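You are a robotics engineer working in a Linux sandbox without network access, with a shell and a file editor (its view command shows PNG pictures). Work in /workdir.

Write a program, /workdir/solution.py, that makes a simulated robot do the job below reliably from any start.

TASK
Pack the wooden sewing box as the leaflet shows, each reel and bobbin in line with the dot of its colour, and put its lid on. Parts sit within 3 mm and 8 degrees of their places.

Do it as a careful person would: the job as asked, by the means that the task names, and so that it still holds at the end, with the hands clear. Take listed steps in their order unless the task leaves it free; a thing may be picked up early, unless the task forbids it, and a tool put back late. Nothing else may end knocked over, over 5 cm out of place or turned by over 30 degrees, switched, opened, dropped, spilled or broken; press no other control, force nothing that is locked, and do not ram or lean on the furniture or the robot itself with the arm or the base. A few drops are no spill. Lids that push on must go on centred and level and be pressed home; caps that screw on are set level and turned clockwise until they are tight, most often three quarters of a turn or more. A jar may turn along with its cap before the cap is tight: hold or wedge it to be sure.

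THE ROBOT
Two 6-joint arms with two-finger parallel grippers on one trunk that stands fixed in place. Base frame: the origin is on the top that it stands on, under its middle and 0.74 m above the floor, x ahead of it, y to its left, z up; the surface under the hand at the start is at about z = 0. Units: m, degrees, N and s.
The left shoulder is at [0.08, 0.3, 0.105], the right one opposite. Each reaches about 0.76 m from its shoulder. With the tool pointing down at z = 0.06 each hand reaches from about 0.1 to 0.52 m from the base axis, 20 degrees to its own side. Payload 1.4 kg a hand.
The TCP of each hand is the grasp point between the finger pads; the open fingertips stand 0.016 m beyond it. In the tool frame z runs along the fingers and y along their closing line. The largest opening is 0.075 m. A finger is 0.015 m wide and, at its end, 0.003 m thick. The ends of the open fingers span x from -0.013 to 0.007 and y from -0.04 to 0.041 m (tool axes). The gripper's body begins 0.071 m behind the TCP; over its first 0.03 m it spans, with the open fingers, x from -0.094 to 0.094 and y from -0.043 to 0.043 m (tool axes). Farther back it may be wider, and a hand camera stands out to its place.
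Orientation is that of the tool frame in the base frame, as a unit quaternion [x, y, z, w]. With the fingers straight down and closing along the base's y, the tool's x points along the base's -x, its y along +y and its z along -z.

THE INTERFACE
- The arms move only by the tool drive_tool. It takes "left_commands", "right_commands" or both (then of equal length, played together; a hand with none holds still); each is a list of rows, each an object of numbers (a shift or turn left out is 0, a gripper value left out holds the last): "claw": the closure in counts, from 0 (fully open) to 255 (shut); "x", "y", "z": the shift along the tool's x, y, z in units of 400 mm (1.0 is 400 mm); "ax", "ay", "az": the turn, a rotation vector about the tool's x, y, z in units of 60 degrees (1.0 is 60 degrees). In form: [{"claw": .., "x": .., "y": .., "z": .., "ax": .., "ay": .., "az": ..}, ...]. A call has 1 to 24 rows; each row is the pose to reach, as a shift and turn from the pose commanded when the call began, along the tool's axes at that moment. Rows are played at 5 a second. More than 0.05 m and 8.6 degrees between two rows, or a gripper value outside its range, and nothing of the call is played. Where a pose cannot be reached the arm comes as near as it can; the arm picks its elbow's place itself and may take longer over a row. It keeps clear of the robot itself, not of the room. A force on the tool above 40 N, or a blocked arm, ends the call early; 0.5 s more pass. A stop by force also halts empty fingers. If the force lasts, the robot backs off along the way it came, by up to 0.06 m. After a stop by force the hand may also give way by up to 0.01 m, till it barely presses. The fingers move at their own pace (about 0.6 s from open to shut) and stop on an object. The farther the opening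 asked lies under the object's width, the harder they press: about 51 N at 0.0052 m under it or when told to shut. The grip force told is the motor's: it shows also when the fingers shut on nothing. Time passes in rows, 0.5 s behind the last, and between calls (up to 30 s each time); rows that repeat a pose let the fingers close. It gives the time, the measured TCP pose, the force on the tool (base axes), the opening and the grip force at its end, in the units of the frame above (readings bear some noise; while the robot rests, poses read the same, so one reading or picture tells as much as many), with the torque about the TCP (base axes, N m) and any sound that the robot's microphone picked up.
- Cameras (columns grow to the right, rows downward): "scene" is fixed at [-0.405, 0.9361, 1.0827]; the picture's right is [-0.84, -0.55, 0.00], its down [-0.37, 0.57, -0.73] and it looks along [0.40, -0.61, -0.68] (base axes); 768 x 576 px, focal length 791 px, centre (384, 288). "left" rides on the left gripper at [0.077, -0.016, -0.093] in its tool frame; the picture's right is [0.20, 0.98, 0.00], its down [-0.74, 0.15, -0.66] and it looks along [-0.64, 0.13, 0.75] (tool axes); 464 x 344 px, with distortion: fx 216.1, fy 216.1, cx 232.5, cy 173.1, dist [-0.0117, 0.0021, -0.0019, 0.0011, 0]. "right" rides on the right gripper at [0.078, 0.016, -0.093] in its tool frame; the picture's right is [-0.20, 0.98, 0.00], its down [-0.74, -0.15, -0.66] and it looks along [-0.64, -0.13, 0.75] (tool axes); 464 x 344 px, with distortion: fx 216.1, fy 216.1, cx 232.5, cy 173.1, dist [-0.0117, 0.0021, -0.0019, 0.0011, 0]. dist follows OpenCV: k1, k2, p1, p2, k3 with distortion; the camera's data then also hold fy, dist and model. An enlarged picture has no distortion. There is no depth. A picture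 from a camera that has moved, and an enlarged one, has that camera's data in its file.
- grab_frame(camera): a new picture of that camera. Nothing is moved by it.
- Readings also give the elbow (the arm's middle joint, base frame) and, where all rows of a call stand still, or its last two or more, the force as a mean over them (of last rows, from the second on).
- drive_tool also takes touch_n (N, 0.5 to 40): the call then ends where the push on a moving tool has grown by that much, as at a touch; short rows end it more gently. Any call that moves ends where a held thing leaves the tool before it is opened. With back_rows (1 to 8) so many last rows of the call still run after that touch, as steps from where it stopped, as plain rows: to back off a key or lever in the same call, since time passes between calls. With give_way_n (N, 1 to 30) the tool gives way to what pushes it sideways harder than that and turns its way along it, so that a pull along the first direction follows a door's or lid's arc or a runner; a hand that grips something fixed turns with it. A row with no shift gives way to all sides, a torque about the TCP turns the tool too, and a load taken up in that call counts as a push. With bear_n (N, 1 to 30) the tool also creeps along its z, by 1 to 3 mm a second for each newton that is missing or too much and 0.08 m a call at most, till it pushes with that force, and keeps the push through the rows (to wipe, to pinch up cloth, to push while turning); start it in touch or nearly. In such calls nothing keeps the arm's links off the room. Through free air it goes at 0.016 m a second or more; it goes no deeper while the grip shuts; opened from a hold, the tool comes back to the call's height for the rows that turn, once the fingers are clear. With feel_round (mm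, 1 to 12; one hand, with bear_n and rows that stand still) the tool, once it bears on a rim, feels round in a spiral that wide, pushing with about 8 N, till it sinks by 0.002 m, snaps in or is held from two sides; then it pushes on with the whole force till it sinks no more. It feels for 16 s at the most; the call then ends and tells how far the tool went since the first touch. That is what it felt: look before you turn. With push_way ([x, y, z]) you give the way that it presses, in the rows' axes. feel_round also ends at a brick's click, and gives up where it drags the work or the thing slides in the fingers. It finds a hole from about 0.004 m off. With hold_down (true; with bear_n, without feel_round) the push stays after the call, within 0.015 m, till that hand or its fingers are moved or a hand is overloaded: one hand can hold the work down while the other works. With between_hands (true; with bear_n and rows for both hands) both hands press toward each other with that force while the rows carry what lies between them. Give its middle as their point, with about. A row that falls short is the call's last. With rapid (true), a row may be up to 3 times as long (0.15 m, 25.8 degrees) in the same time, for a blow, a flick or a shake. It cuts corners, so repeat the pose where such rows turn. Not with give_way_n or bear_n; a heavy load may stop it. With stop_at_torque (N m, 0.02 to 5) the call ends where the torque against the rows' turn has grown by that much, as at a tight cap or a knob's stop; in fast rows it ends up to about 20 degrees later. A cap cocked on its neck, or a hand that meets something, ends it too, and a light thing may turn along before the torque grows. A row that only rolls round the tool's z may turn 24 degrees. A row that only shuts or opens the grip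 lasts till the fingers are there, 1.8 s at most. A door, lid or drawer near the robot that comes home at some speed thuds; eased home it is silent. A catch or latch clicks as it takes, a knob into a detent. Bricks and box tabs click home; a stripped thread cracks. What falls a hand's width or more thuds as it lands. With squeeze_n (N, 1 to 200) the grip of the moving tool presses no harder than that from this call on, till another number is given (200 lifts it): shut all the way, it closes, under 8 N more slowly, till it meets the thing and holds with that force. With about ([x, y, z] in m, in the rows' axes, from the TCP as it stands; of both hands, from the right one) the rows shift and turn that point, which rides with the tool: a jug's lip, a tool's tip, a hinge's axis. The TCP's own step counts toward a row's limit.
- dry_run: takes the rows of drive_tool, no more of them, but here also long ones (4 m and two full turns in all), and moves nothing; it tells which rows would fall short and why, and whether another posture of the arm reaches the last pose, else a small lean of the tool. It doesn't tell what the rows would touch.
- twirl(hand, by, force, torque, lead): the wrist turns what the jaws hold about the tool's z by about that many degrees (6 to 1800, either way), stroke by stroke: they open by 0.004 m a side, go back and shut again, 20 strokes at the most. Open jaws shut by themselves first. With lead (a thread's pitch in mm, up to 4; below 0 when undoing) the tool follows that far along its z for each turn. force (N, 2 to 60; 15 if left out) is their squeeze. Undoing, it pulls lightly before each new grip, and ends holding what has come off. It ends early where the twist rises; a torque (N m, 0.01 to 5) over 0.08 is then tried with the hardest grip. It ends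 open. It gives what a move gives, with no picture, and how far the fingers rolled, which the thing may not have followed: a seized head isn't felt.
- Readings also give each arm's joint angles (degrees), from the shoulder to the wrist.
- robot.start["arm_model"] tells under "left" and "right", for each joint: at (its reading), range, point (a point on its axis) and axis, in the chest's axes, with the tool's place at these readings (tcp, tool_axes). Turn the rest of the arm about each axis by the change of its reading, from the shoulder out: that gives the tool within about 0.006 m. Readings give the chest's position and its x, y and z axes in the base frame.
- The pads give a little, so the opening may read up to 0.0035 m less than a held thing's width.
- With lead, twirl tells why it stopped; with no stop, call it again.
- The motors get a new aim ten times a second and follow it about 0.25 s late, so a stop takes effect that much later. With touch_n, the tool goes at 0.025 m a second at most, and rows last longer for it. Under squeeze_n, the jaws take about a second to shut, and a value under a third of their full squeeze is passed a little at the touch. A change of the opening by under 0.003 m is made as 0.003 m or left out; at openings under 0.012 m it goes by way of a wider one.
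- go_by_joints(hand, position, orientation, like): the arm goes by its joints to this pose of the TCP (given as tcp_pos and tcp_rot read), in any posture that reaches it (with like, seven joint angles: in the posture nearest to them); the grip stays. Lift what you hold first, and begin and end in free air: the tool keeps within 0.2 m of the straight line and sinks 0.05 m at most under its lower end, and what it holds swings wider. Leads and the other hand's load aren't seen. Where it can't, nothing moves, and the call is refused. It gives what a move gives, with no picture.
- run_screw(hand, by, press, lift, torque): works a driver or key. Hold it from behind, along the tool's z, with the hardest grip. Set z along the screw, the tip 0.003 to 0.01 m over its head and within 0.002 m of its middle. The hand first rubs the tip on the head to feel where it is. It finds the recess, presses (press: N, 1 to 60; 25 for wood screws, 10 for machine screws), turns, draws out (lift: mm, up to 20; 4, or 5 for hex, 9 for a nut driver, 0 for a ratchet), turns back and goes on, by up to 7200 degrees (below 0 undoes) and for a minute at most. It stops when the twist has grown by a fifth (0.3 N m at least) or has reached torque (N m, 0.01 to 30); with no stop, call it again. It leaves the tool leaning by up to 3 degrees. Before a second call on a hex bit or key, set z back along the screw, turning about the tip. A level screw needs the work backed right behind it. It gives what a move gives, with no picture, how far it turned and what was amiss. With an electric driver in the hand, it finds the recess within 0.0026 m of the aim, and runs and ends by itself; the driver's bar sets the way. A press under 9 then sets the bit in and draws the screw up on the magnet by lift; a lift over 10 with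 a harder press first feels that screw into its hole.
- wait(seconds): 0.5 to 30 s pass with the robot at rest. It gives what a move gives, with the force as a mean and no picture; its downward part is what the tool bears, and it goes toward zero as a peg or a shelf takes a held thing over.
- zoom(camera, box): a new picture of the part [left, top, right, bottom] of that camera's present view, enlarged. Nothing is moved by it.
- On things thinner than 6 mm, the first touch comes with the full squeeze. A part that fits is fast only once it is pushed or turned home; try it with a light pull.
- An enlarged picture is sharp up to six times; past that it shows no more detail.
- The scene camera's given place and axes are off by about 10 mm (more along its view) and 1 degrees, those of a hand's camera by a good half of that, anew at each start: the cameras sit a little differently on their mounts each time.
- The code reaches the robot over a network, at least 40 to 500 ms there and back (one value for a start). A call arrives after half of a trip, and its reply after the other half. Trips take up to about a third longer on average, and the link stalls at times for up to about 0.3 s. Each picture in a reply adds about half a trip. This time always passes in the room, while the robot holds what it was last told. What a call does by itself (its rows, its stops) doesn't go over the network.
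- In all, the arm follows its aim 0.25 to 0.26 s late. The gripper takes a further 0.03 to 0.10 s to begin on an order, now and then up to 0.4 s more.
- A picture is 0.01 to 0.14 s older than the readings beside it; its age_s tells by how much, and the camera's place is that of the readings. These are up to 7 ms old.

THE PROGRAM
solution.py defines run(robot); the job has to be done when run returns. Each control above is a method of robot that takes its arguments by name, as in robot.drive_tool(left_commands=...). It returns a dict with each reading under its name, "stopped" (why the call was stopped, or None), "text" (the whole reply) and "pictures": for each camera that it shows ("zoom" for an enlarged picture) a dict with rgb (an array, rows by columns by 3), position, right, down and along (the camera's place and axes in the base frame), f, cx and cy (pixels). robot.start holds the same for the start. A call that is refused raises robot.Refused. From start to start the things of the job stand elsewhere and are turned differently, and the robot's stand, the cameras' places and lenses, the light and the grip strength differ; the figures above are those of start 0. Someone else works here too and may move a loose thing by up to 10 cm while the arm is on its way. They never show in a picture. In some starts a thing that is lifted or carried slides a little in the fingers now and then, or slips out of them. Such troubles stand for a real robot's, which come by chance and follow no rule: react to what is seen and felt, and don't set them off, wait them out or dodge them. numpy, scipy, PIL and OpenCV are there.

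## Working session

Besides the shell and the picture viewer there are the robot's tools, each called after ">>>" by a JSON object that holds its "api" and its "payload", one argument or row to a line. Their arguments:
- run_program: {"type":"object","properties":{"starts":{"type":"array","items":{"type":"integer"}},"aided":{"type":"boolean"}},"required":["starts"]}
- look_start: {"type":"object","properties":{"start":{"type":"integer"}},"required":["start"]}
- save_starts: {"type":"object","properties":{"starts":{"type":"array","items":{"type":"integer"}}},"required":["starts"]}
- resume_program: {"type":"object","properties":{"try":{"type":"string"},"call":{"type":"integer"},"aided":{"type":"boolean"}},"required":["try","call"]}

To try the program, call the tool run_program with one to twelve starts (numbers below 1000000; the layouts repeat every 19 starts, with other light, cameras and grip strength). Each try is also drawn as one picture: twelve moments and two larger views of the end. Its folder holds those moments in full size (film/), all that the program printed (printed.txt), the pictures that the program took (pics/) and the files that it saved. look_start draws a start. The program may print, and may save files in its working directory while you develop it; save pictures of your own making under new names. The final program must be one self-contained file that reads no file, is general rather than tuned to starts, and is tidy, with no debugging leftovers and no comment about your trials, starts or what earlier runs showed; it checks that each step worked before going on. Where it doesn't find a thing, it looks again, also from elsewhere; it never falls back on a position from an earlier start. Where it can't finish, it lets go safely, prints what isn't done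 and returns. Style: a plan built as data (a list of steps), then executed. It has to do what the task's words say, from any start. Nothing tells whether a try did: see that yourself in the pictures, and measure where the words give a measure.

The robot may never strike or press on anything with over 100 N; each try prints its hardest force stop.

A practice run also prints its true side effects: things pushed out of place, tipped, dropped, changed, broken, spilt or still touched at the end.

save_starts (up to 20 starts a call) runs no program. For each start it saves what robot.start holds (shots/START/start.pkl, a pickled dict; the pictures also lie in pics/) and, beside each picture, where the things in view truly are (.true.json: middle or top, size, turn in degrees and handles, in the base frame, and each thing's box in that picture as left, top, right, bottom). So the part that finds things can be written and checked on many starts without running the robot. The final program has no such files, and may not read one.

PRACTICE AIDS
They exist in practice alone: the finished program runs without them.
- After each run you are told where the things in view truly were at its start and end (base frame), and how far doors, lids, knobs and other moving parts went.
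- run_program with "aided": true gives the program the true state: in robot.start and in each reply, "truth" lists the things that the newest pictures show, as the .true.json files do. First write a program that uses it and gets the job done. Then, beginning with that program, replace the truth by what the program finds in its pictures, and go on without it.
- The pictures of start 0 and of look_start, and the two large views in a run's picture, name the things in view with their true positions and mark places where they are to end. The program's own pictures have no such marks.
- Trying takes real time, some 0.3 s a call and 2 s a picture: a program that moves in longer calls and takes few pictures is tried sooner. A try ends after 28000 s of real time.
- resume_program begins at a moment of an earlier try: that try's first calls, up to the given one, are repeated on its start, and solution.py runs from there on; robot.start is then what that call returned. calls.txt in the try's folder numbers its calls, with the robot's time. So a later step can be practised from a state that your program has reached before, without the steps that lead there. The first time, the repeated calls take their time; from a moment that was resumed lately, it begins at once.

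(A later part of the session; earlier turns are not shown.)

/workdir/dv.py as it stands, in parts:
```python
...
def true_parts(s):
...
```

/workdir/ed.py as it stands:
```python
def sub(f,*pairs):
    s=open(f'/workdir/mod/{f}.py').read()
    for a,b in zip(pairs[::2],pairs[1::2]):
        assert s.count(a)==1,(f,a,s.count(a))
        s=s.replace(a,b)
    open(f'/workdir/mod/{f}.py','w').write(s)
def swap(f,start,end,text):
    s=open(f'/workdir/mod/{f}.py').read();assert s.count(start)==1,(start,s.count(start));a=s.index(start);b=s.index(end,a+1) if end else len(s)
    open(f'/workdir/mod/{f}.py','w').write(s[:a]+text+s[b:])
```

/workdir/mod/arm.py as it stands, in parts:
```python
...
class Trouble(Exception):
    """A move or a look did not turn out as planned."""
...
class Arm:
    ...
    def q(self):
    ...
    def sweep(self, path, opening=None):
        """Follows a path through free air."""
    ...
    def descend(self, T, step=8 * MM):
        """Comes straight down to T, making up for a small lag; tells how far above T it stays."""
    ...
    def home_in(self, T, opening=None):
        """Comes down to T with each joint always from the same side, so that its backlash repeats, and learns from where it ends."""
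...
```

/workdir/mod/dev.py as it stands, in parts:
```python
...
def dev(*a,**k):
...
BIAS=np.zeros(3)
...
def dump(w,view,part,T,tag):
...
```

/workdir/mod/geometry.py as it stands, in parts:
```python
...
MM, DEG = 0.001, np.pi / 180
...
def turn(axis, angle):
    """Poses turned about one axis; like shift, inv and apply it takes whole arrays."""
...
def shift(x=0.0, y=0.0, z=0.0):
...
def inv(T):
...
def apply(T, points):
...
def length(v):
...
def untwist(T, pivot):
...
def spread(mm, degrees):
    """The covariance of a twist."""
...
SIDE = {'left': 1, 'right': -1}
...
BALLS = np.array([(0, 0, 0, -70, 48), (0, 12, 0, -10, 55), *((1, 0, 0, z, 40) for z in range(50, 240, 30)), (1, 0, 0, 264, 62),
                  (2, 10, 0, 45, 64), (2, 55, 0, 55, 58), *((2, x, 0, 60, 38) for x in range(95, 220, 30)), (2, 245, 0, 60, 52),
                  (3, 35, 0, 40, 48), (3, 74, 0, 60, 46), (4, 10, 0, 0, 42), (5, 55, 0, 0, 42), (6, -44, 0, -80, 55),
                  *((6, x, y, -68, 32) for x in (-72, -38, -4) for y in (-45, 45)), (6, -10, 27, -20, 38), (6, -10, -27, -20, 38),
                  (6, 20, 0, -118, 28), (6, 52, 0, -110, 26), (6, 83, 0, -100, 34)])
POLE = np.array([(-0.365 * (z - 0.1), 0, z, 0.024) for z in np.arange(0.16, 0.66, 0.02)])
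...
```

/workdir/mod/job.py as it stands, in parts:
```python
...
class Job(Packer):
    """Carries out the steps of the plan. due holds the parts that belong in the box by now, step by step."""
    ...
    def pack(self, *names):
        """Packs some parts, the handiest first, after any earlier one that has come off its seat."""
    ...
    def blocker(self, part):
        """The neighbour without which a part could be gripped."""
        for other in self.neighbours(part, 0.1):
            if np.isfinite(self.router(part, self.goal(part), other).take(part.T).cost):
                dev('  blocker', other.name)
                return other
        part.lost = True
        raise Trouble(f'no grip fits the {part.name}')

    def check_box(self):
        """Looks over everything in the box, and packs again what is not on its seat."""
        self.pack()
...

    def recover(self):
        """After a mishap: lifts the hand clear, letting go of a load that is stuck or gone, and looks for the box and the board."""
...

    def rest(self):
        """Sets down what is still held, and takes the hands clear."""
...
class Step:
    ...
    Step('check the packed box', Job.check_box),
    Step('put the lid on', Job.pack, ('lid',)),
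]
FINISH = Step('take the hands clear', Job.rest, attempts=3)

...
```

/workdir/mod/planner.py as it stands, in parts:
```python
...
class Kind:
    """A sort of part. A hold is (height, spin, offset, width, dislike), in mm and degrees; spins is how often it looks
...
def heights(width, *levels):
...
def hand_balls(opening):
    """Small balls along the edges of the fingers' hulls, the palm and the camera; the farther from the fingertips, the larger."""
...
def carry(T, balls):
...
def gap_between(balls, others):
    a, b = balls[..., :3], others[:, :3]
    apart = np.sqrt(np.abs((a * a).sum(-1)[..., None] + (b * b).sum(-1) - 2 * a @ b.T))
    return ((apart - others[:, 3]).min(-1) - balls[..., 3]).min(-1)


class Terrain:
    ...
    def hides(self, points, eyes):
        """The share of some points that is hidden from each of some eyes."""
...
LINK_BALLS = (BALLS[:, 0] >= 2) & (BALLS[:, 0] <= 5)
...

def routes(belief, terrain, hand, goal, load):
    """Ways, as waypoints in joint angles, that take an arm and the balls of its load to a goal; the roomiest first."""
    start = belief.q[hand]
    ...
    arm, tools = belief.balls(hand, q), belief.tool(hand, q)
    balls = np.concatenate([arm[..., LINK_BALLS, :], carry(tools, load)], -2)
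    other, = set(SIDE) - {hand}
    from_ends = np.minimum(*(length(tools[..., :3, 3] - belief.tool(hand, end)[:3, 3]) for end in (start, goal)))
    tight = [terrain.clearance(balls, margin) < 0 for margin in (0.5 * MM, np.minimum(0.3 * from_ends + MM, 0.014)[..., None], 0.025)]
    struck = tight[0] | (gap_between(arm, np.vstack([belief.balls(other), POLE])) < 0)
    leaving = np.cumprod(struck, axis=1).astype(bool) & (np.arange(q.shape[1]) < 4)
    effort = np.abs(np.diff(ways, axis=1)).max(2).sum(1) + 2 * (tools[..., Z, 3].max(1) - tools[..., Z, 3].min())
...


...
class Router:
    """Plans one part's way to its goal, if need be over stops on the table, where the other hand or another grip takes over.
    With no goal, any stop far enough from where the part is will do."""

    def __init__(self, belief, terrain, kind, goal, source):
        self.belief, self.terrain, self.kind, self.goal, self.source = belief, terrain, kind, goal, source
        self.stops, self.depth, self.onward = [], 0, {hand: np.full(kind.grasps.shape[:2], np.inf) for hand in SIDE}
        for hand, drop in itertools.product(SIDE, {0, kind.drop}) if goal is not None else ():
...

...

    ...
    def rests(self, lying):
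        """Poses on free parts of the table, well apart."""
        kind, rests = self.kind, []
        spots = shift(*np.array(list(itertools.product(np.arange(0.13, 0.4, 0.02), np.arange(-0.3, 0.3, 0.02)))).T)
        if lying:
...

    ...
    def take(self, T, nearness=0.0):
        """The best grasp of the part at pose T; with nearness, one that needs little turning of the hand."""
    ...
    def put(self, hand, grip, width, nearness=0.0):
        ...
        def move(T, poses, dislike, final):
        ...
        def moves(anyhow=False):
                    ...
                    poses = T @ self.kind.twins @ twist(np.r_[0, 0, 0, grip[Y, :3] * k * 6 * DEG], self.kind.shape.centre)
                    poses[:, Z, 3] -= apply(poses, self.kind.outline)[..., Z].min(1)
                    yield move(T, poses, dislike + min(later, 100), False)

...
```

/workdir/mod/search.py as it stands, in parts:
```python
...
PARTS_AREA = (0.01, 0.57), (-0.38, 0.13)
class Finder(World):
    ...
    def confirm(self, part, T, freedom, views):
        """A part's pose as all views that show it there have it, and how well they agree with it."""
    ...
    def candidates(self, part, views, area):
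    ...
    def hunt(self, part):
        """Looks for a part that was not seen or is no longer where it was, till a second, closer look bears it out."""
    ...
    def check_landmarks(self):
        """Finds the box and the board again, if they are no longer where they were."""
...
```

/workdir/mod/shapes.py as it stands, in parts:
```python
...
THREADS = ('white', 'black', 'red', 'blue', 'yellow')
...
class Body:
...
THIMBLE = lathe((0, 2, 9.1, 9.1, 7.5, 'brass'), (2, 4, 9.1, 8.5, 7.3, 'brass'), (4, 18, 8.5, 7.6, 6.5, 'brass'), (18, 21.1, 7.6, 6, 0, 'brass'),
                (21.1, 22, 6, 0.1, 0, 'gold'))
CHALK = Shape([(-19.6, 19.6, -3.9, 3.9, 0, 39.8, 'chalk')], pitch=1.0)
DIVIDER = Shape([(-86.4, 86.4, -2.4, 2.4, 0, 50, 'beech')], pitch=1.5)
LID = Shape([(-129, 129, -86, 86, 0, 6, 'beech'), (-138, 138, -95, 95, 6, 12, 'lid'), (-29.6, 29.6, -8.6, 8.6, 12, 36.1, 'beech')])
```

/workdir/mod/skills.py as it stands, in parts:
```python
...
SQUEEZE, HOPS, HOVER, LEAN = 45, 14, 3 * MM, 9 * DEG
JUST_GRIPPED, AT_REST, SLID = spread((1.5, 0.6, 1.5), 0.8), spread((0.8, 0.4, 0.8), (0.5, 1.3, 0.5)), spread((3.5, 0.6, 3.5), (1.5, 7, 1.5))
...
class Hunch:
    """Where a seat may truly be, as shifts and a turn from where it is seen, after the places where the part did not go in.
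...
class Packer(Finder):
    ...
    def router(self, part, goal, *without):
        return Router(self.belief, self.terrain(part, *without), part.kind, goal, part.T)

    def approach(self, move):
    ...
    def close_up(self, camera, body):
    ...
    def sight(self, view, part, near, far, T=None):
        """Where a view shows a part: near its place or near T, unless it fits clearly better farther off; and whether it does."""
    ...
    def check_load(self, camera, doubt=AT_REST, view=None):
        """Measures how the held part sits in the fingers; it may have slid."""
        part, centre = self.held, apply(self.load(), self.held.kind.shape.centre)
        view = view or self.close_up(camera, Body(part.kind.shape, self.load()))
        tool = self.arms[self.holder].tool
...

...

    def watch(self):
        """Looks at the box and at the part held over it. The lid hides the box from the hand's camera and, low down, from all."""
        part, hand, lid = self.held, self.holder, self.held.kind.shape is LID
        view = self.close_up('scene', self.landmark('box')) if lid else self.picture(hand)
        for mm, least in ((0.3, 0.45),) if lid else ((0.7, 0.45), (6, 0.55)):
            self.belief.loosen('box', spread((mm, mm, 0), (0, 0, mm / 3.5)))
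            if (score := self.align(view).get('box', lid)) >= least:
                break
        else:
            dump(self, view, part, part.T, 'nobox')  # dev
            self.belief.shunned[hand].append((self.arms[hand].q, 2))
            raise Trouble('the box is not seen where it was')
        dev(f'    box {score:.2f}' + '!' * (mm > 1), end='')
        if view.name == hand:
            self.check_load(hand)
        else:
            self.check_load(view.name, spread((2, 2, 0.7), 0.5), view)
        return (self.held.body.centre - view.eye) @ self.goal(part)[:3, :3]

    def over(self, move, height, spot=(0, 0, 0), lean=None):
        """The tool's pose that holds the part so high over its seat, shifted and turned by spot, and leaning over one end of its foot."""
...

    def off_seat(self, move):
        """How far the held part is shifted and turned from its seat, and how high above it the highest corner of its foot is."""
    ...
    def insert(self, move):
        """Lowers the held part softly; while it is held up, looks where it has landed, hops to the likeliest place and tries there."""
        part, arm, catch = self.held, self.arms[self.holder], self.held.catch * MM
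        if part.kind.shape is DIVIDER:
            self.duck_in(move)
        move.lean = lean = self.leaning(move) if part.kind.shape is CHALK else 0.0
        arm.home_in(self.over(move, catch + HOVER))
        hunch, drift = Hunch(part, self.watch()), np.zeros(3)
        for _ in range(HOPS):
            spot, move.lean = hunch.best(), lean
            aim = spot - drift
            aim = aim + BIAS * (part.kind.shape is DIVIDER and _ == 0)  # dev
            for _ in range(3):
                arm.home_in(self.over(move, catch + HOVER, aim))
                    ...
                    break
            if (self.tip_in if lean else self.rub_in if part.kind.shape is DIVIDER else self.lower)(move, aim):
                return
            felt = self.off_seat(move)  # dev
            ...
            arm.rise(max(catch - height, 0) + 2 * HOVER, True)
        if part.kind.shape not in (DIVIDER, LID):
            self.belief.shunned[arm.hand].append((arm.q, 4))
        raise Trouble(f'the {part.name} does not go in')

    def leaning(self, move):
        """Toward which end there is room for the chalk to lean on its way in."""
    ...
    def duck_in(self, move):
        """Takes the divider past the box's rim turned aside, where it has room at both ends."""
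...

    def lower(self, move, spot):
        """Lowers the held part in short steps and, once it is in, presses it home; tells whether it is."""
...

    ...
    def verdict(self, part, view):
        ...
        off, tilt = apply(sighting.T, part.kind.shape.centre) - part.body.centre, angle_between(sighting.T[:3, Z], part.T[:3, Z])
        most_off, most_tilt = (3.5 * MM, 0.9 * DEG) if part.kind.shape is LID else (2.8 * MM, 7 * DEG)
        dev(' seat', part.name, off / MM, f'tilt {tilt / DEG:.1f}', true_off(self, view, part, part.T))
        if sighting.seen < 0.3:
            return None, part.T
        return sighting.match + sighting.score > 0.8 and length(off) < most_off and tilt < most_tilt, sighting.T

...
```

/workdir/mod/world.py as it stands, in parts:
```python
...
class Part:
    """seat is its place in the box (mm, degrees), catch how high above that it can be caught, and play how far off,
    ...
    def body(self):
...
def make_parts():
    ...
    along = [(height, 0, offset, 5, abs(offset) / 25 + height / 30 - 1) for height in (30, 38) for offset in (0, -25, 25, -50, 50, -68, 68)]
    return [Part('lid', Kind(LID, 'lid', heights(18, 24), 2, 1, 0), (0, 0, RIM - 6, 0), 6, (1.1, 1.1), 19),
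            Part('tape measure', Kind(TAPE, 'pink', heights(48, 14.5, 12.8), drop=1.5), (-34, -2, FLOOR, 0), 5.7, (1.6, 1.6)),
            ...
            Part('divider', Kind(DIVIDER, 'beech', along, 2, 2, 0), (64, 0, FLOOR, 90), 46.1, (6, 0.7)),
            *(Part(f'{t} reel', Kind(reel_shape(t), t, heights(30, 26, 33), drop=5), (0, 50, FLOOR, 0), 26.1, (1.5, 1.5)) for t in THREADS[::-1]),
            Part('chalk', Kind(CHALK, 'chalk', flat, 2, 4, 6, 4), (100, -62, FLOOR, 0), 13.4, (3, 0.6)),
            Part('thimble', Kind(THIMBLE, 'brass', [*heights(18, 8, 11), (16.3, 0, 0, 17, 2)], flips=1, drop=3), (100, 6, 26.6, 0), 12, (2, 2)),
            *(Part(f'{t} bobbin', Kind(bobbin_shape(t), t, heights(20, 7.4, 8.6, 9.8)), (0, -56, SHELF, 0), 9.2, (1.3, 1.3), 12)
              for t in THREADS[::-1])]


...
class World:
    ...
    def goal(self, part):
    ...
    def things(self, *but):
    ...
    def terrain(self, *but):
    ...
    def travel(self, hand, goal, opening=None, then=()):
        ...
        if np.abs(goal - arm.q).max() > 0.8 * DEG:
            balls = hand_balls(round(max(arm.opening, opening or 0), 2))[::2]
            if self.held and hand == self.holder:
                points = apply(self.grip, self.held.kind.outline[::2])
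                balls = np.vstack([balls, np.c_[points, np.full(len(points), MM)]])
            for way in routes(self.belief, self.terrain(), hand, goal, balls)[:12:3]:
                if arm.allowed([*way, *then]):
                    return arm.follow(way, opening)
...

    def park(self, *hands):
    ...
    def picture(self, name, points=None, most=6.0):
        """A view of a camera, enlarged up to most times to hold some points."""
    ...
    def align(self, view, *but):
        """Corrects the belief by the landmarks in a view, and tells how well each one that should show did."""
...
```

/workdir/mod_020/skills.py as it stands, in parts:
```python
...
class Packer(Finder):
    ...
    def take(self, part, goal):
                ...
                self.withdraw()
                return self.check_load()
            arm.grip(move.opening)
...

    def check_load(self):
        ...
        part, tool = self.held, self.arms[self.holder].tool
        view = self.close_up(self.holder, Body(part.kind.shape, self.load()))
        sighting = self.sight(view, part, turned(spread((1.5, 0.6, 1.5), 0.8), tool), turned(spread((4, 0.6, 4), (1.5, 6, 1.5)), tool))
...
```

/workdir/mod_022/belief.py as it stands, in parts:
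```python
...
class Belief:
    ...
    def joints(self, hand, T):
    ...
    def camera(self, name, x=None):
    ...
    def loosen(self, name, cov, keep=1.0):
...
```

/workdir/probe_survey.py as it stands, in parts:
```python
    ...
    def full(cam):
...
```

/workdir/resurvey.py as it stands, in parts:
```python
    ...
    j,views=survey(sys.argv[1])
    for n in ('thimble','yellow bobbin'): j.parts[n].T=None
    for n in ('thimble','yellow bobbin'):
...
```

```bash
cd /workdir; export OMP_NUM_THREADS=1; grep -n "ALIKE =" -A2 mod/vision.py; cat > rs2.py <<'E'
from resurvey import *
for r in sys.argv[1:]:
  try:
    j,views=survey(r);TP=true_parts(int(r.split('start')[1])%19);txt=r
    for n in ('thimble','yellow bobbin'): j.parts[n].T=None
    for n in ('thimble','yellow bobbin'):
        p=j.parts[n];q={}
        for T,fr in j.candidates(p,views,PARTS_AREA):
            T,s=j.confirm(p,T,fr,views);c=apply(T,p.kind.shape.centre)
            k=min(TP,key=lambda m:length(c-TP[m]['centre']));k=k if length(c-TP[k]['centre'])<0.02 else 'other';q[k]=max(q.get(k,0),round(float(s),2))
        txt+=f' | {n}: {q}'
    print(txt,flush=True)
  except Exception as e: print(r,repr(e))
E
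python rs2.py 022_start12 022_start3 024_start17 024_start4 024_start8 025_start1 025_start5 025_start6 > /tmp/a.txt & python rs2.py 025_start9 027_start10 027_start2 028_start191 028_start192 028_start198 022_start0 > /tmp/b.txt; wait; cat /tmp/a.txt /tmp/b.txt
```

```text
15:ALIKE = dict(white=('table', 'paper', 'foot'), black=('grip', 'felt', 'plate'))
16-
17-
022_start12 | thimble: {'yellow bobbin': 0.67, 'thimble': 0.76, 'other': 0.29} | yellow bobbin: {'yellow bobbin': 0.79, 'thimble': 0.47}
022_start3 | thimble: {'yellow bobbin': 0.57, 'thimble': 0.77, 'other': 0.26} | yellow bobbin: {'yellow bobbin': 0.68, 'thimble': 0.48, 'other': 0.31}
024_start17 | thimble: {'thimble': 0.68, 'yellow bobbin': 0.47, 'other': 0} | yellow bobbin: {'yellow bobbin': 0.74, 'thimble': 0.51}
024_start4 | thimble: {'thimble': 0.69, 'yellow bobbin': 0.48, 'other': 0.27} | yellow bobbin: {'yellow bobbin': 0.7, 'thimble': 0.56}
024_start8 | thimble: {'thimble': 0.64, 'yellow bobbin': 0.5, 'other': 0.46} | yellow bobbin: {'yellow bobbin': 0.8, 'thimble': 0.45}
025_start1 | thimble: {'yellow bobbin': 0.58, 'thimble': 0.78, 'other': 0.22} | yellow bobbin: {'yellow bobbin': 0.75, 'thimble': 0.4}
025_start5 | thimble: {'yellow bobbin': 0.59, 'thimble': 0.75, 'other': 0} | yellow bobbin: {'yellow bobbin': 0.78, 'thimble': 0.35}
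025_start6 | thimble: {'yellow bobbin': 0.59, 'thimble': 0.75, 'other': 0.22, 'needle tube': 0.07} | yellow bobbin: {'yellow bobbin': 0.79, 'thimble': 0.52, 'other': 0.07}
025_start9 | thimble: {'yellow bobbin': 0.6, 'thimble': 0.73} | yellow bobbin: {'yellow bobbin': 0.74, 'thimble': 0.6}
027_start10 | thimble: {'yellow bobbin': 0.62, 'thimble': 0.7} | yellow bobbin: {'yellow bobbin': 0.75, 'thimble': 0.6}
027_start2 | thimble: {'yellow bobbin': 0.59, 'thimble': 0.78, 'other': 0.21} | yellow bobbin: {'yellow bobbin': 0.81, 'thimble': 0.54}
028_start191 | thimble: {'yellow bobbin': 0.6, 'thimble': 0.78, 'other': 0.2} | yellow bobbin: {'yellow bobbin': 0.75, 'thimble': 0.38}
028_start192 | thimble: {'thimble': 0.63, 'yellow bobbin': 0.6, 'other': 0.39} | yellow bobbin: {'yellow bobbin': 0.76, 'thimble': 0.33}
028_start198 | thimble: {'yellow bobbin': 0.6, 'thimble': 0.67} | yellow bobbin: {'yellow bobbin': 0.79, 'thimble': 0.5}
022_start0 | thimble: {'yellow bobbin': 0.61, 'other': 0.75} | yellow bobbin: {'yellow bobbin': 0.7, 'other': 0.5}
```

```bash
cd /workdir; export OMP_NUM_THREADS=1; sed -n '/^BALLS/,/^POLE/p' mod/geometry.py; grep -n "FOOT\|^POLE" mod/geometry.py mod/belief.py; sed -n '/def balls/,/def [a-z]*(/p' mod/belief.py; sed -n '/def loosen/,$p' mod/belief.py
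```

```text
BALLS = np.array([(0, 0, 0, -70, 48), (0, 12, 0, -10, 55), *((1, 0, 0, z, 40) for z in range(50, 240, 30)), (1, 0, 0, 264, 62),
                  (2, 10, 0, 45, 64), (2, 55, 0, 55, 58), *((2, x, 0, 60, 38) for x in range(95, 220, 30)), (2, 245, 0, 60, 52),
                  (3, 35, 0, 40, 48), (3, 74, 0, 60, 46), (4, 10, 0, 0, 42), (5, 55, 0, 0, 42), (6, -44, 0, -80, 55),
                  *((6, x, y, -68, 32) for x in (-72, -38, -4) for y in (-45, 45)), (6, -10, 27, -20, 38), (6, -10, -27, -20, 38),
                  (6, 20, 0, -118, 28), (6, 52, 0, -110, 26), (6, 83, 0, -100, 34)])
POLE = np.array([(-0.365 * (z - 0.1), 0, z, 0.024) for z in np.arange(0.16, 0.66, 0.02)])
mod/geometry.py:99:POLE = np.array([(-0.365 * (z - 0.1), 0, z, 0.024) for z in np.arange(0.16, 0.66, 0.02)])
mod/geometry.py:100:FOOT = np.array([(0, 0, z, 0.05) for z in np.arange(0, 0.045, 0.01)])
    def balls(self, hand, q=None):
        return arm_balls(hand, (self.q[hand] if q is None else q) + self.offsets(hand))

    def camera(self, name, x=None):
    def loosen(self, name, cov, keep=1.0):
        s = self.slot[name]
        self.x[s] *= keep
        self.P[s] *= keep
        self.P[:, s] *= keep
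        self.P[s, s] += cov

    def moved(self, hand, q, shaken=0.0):
        way = length(q - self.q[hand])
        keep = np.exp(-way / self.MEMORY - 0.12 * (way > 0.05 * DEG) - shaken)
        self.loosen((hand, 'play'), np.eye(6) * (1 - keep ** 2) * self.PLAY ** 2, keep)
        self.q[hand] = q

    def put(self, name, T, cov):
        self.origin[name] = T
        self.loosen(name, cov, 0.0)

    def doubt(self, view, place, pivot):
        """How a thing at place(x) would seem to move in a view for a change of the state, and the covariance of that."""
        tried = self.x + 1e-5 * np.eye(len(self.x))
        H = untwist(self.camera(view.name) @ inv(self.camera(view.name, tried)) @ place(tried) @ inv(place(self.x)), pivot).T / 1e-5
        return H, H @ self.P @ H.T

    def learn(self, view, place, bodies, others, least=0.45, noise=spread(0.15, 0.06)):
        """Fits bodies that ride on place(x) in a view and, if enough of their edges show, takes that in."""
        view.T, pivot = self.camera(view.name), np.mean([body.centre for body in bodies], 0)
        H, S = self.doubt(view, place, pivot)
        S = S + noise
        fit = Fit(view, bodies, others, pivot, S)
        if fit.score >= least and fit.count >= 40:
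            K = self.P @ H.T @ inv(np.eye(6) + fit.info @ S)
            self.x = self.x + K @ fit.pull
            self.P -= K @ fit.info @ H @ self.P
            self.P = (self.P + self.P.T) / 2
            view.T = self.camera(view.name)
        return fit
```

```bash
cd /workdir; export OMP_NUM_THREADS=1; python - <<'E'
from ed import *
sub('planner','''    a, b = balls[..., :3], others[:, :3]
    apart = np.sqrt(np.abs((a * a).sum(-1)[..., None] + (b * b).sum(-1) - 2 * a @ b.T))
    return ((apart - others[:, 3]).min(-1) - balls[..., 3]).min(-1)
''','''    a, b = balls[..., :3], others[..., :3]
    apart = np.sqrt(np.abs((a * a).sum(-1)[..., None] + (b * b).sum(-1)[..., None, :] - 2 * a @ b.swapaxes(-1, -2)))
    return ((apart - others[..., None, :, 3]).min(-1) - balls[..., 3]).min(-1)
''',
'''def routes(belief, terrain, hand, goal, load):
    """Ways, as waypoints in joint angles, that take an arm and the balls of its load to a goal; the roomiest first."""''',
'''def routes(belief, terrain, hand, goal, gripper, load):
    """Ways, as waypoints in joint angles, that take an arm with the balls of its gripper and its load to a goal; the roomiest first."""''',
'''    balls = np.concatenate([arm[..., LINK_BALLS, :], carry(tools, load)], -2)
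''','''    load = carry(tools, load)
    balls = np.concatenate([arm[..., LINK_BALLS, :], carry(tools, gripper), load], -2)
''',
'''    struck = tight[0] | (gap_between(arm, np.vstack([belief.balls(other), POLE])) < 0)
''','''    struck = tight[0] | (gap_between(arm, np.vstack([belief.balls(other), POLE])) < 0) | (gap_between(load, arm[..., BALLS[:, 0] < 2, :]) < 0.012)
''',
'''    With no goal, any stop far enough from where the part is will do."""

    def __init__(self, belief, terrain, kind, goal, source):
        self.belief, self.terrain, self.kind, self.goal, self.source = belief, terrain, kind, goal, source
''','''    With no goal, any stop far enough from where the part is will do. spare holds further poses where it may rest."""

    def __init__(self, belief, terrain, kind, goal, source, spare=()):
        self.belief, self.terrain, self.kind, self.goal, self.source, self.spare = belief, terrain, kind, goal, source, spare
''',
'''        kind, rests = self.kind, []
''','''        kind, rests = self.kind, [*self.spare]
''',
'''poses[:, Z, 3] -= apply(poses, self.kind.outline)[..., Z].min(1)''','''poses[:, Z, 3] += apply(T, self.kind.outline)[:, Z].min() - apply(poses, self.kind.outline)[..., Z].min(1)''')
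sub('world','''            balls = hand_balls(round(max(arm.opening, opening or 0), 2))[::2]
            if self.held and hand == self.holder:
                points = apply(self.grip, self.held.kind.outline[::2])
                balls = np.vstack([balls, np.c_[points, np.full(len(points), MM)]])
            for way in routes(self.belief, self.terrain(), hand, goal, balls)[:12:3]:
''','''            gripper = hand_balls(round(max(arm.opening, opening or 0), 2))[::2]
            load = apply(self.grip, self.held.kind.outline[::2]) if self.held and hand == self.holder else np.zeros((1, 3))
            for way in routes(self.belief, self.terrain(), hand, goal, gripper, np.c_[load, np.full(len(load), MM)])[:12:3]:
''',
'''            Part('thimble', Kind(THIMBLE, 'brass', [*heights(18, 8, 11), (16.3, 0, 0, 17, 2)], flips=1, drop=3), (100, 6, 26.6, 0), 12, (2, 2)),
''','',
'''              for t in THREADS[::-1])]
''','''              for t in THREADS[::-1]),
            Part('thimble', Kind(THIMBLE, 'brass', [*heights(18, 8, 11), (16.3, 0, 0, 17, 2)], flips=1, drop=3), (100, 6, 26.6, 0), 12, (2, 2))]
''',
'6, (1.1, 1.1), 19)','6, (3.5, 3.5), 19)')
sub('job','''            if np.isfinite(self.router(part, self.goal(part), other).take(part.T).cost):
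                dev('  blocker', other.name)
                return other
        part.lost = True
''','''            if np.isfinite(self.router(part, self.goal(part), other).take(part.T).cost):
                dev('  blocker', other.name)
                if np.isfinite(self.router(other, None).take(other.T).cost):
                    return other
                other.lost = True
                self.hunt(other)
        part.lost = True
''','''"""The neighbour without which a part could be gripped."""''','''"""The neighbour without which a part could be gripped; if none can be moved, they are looked for afresh."""''')
sub('skills','''        return Router(self.belief, self.terrain(part, *without), part.kind, goal, part.T)
''','''        spare = [shift(z=6 * MM) @ self.props['lid board'].T] if part.kind.shape is LID else []
        return Router(self.belief, self.terrain(part, *without), part.kind, goal, part.T, spare)
''')
swap('skills','    def watch(self):','    def over(self','''    def watch(self):
        """Looks at the held part and at the box under it, unless the part is the lid, which hides it."""
        part, hand = self.held, self.holder
        view = self.picture(hand)
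        for mm, least in ((0.7, 0.45), (6, 0.55)) if part.kind.shape is not LID else ():
            self.belief.loosen('box', spread((mm, mm, 0), (0, 0, mm / 3.5)))
            score = self.align(view).get('box', 0)
            dev(f'    box {score:.2f}' + '!' * (mm > 1), end='')
            if score >= least:
                break
            if mm > 1:
                dump(self, view, part, part.T, 'nobox')  # dev
                self.belief.shunned[hand].append((self.arms[hand].q, 2))
                raise Trouble('the box is not seen where it was')
        self.check_load(hand)
        return (part.body.centre - view.eye) @ self.goal(part)[:3, :3]

''')
E
grep -n "check_load" mod/*.py
```

```text
mod/skills.py:143:                return self.check_load(self.holder, JUST_GRIPPED)
mod/skills.py:148:    def check_load(self, camera, doubt=AT_REST, view=None):
mod/skills.py:176:                self.check_load(arm.hand)
mod/skills.py:210:        self.check_load(hand)
```

```bash
cd /workdir; export OMP_NUM_THREADS=1; python - <<'E'
from ed import *
swap('skills','    def watch(self):','    def over(self','''    def spot_box(self, view, mm):
        """How well a view shows the box, which may have shifted by so much."""
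        self.belief.loosen('box', spread((mm, mm, 0), (0, 0, mm / 3.5)))
        score = self.align(view).get('box', 0)
        dev(f'    box {score:.2f}' + '!' * (mm > 1), end='')
        return score

    def watch(self):
        """Looks at the held part and at the box under it, which only the lid hides."""
        if self.held.kind.shape is not LID:
            view = self.picture(self.holder)
            if self.spot_box(view, 0.7) < 0.45 and self.spot_box(view, 6) < 0.55:
                dump(self, view, self.held, self.held.T, 'nobox')  # dev
                self.belief.shunned[self.holder].append((self.arms[self.holder].q, 2))
                raise Trouble('the box is not seen where it was')
        self.check_load()

''')
sub('skills','return self.check_load(self.holder, JUST_GRIPPED)','return self.check_load(JUST_GRIPPED)',
'def check_load(self, camera, doubt=AT_REST, view=None):','def check_load(self, doubt=AT_REST):',
'view = view or self.close_up(camera, Body(part.kind.shape, self.load()))','view = self.close_up(self.holder, Body(part.kind.shape, self.load()))',
'self.check_load(arm.hand)','self.check_load()',
'''        part, arm, catch = self.held, self.arms[self.holder], self.held.catch * MM
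        if part.kind.shape is DIVIDER:
            self.duck_in(move)
        move.lean = lean = self.leaning(move) if part.kind.shape is CHALK else 0.0
        arm.home_in(self.over(move, catch + HOVER))
        hunch, drift = Hunch(part, self.watch()), np.zeros(3)
        for _ in range(HOPS):
''','''        part, shape, arm, catch = self.held, self.held.kind.shape, self.arms[self.holder], self.held.catch * MM
        if shape is DIVIDER:
            self.duck_in(move)
        move.lean = lean = self.leaning(move) if shape is CHALK else 0.0
        knack = self.tip_in if lean else {DIVIDER: self.rub_in, LID: self.tuck_in}.get(shape, self.lower)
        arm.home_in(self.over(move, catch + HOVER))
        self.watch()
        hunch, drift = Hunch(part, (part.body.centre - self.belief.camera(arm.hand)[:3, 3]) @ self.goal(part)[:3, :3]), np.zeros(3)
        for _ in range(3 if shape is LID else HOPS):
''',
'''            aim = aim + BIAS * (part.kind.shape is DIVIDER and _ == 0)  # dev
''','''            aim = aim + BIAS * (shape is LID and _ == 0)  # dev
''',
'''            if (self.tip_in if lean else self.rub_in if part.kind.shape is DIVIDER else self.lower)(move, aim):
''','''            if knack(move, aim):
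''',
'''        if part.kind.shape not in (DIVIDER, LID):
''','''        if shape not in (DIVIDER, LID):
''',
'''    def lower(self, move, spot):''','''    def tuck_in(self, move, spot):
        """Dips one corner of the lid into the box, draws it up to the box's corner and levels it; tells whether it got home."""
        arm, goal, level = self.arms[self.holder], self.goal(self.held), self.over(move, 0, spot)

        def tipped(aside, height, share=1.0):
            return goal @ shift(aside * MM, aside * MM, height * MM) @ turn(X, 2 * DEG * share) @ turn(Y, -1.3 * DEG * share) @ inv(goal) @ level

        arm.home_in(tipped(4.5, 16))
        arm.descend(tipped(4.5, 5), 4 * MM)
        dev('  dip', self.off_seat(move)[0] / (MM, MM, DEG), f'{(arm.tool - level)[Z, 3] / MM:.1f}', arm.force)
        way = [*((aside, 4.5) for aside in (2.5, 0.5, -1.5, -3.5, -5.5, -7, -7)), (-7, 3, 0.7), (-6.5, 1.5, 0.4), (-6, 0, 0.15), (-5, -1, 0), (-3, -1, 0)]
        arm.sweep(self.belief.joints(arm.hand, np.array([tipped(*step) for step in way])))
        dev('  levelled', self.off_seat(move)[0] / (MM, MM, DEG), f'{(arm.tool - level)[Z, 3] / MM:.1f} {self.off_seat(move)[1] / MM:.1f}', arm.force)
        self.belief.loosen('box', spread((2, 2, 0), (0, 0, 0.5)))
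        return self.lower(move, self.off_seat(move)[0])

    def lower(self, move, spot):''')
sub('skills','''        most_off, most_tilt = (3.5 * MM, 0.9 * DEG) if part.kind.shape is LID else (2.8 * MM, 7 * DEG)
''','''        most_off, most_tilt = (np.array([12, 12, 3.5]) * MM, 0.9 * DEG) if part.kind.shape is LID else (2.8 * MM, 7 * DEG)
''','length(off) < most_off and','length(off / most_off) < 1 and')
sub('job','''    def recover(self):''','''    def check_lid(self):
        """Makes sure, with the hands away, that the lid is square on the box."""
        self.pack()
        lid = self.parts['lid']
        self.park(*SIDE)
        self.check_landmarks()
        self.things()
        view = self.close_up('scene', lid.body)
        sighting, _ = self.sight(view, lid, spread((1, 1, 0.3), (0.2, 0.2, 0.4)), spread((12, 12, 2), (1, 1, 4)))
        dev(' lid', (apply(sighting.T, LID.centre) - lid.body.centre) / MM, untwist(sighting.T @ inv(lid.T), lid.body.centre)[3:] / DEG)
        dump(self, view, lid, lid.T, 'shut')  # dev
        if length(apply(sighting.T, LID.corners) - lid.body.corners).max() > 7 * MM:
            lid.packed, lid.T = False, sighting.T
            raise Trouble('the lid is not square on the box')

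    def recover(self):''',
'''    Step('put the lid on', Job.pack, ('lid',)),
''','''    Step('put the lid on', Job.pack, ('lid',)),
    Step('check the lid', Job.check_lid),
''')
E
sed -n '/^class Fit/,/^class Patch/p' mod/vision.py | head -90
```

```text
class Fit:
    """Moves bodies, all as one, onto their edges in a view, under a Gaussian prior cov on a twist about pivot.
    info and pull are what the picture tells of that twist; score is the share of the edges that it shows."""

    def __init__(self, view, bodies, others, pivot, cov):
        d, prior = np.zeros(6), np.linalg.inv(cov + 1e-14 * np.eye(6))
        self.motion, self.cov, self.score, self.count, edges, rest = np.eye(4), cov, 0.0, 0, None, None
        for reaches in ((), (3, 2), (2, 1.5)):
            M = twist(d, pivot)
            if not reaches or length(view.project(apply(M, rest)) - view.project(edges.P)).max() > 2.5:
                edges = Edges(view, [Body(b.shape, M @ b.T) for b in bodies], others)
                rest = apply(inv(M), edges.P)
            if len(rest) < 12:
                return
            if not reaches:
                d = self.search(view, edges, pivot, cov)
            for reach in reaches:
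                P = apply(twist(d, pivot), rest)
                miss, weight = edges.offsets(view, P, int(np.ceil(reach)))
                J, step = edges.jacobian(view, P, pivot + d[:3]), np.zeros(6)
                for _ in range(4):
                    w = weight / (1 + ((miss - J @ step) / (0.3 * reach)) ** 2) ** 2 / 0.6 ** 2
                    self.info = J.T @ (J * w[:, None])
                    step = np.linalg.solve(self.info + prior, J.T @ (w * miss) - prior @ d)
                d = untwist(twist(step, pivot + d[:3]) @ twist(d, pivot), pivot)
        self.motion, self.cov, self.pull = twist(d, pivot), np.linalg.inv(self.info + prior), (self.info + prior) @ d
        self.score, self.count = float(np.mean((weight > 0.1) & (np.abs(miss - J @ step) < 1))), len(miss)

    @staticmethod
    def search(view, edges, pivot, cov):
        pick = np.unique(np.linspace(0, len(edges.P) - 1, 350).astype(int))
        J = edges.jacobian(view, edges.P, pivot)[pick]
        wide = np.sqrt(np.percentile(dot(J @ cov, J), 90))
        reach = int(np.clip(3 * wide, 4, 70))
        R = edges.response(view, edges.P, reach)[pick]
        R = R * (R >= cv2.dilate(R, np.ones((1, 3))))
        R = (R ** 2 / (R ** 2 + (10 + 0.05 * length(edges.step[pick])[:, None]) ** 2)).astype(np.float32)
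        blurs = np.geomspace(np.clip(wide / 2.5, 1, 8), 0.8, int(np.clip(3 + wide, 4, 10)))

        def score(twists, stage):
            table = np.max([np.exp(-0.5 * r * r) * cv2.dilate(R, np.ones((1, 2 * int(2 * (r + 0.25) * blurs[stage]) + 1))) for r in np.arange(0, 2.4, 0.4)], 0)
            table = np.pad(table, ((0, 0), (1, 1)))
            k = np.clip(twists.astype(np.float32) @ (2 * J.T).astype(np.float32) + (2 * reach + 1.5), 0, 4 * reach + 2).astype(np.int32)
            return table.ravel()[k + np.arange(len(J)) * table.shape[1]].mean(1)

        steps = [inv(3 * inv(cov + 1e-14 * np.eye(6)) + J.T @ J / len(J) / (0.7 * blur) ** 2) for blur in blurs[1:]]
        return best_twist(score, cov, steps, int(np.clip(300 * wide, 400, 4000)), int(np.clip(100 * wide, 150, 700)))


class Patch:
```

```bash
cd /workdir; python build.py dev "ONLY=('lid',)" "BIAS=np.random.default_rng().choice([-1,1],3)*np.array([2.5*MM,2.5*MM,0.5*DEG]);dev('BIAS',BIAS/(MM,MM,DEG))"
```

```text
2276 lines
```

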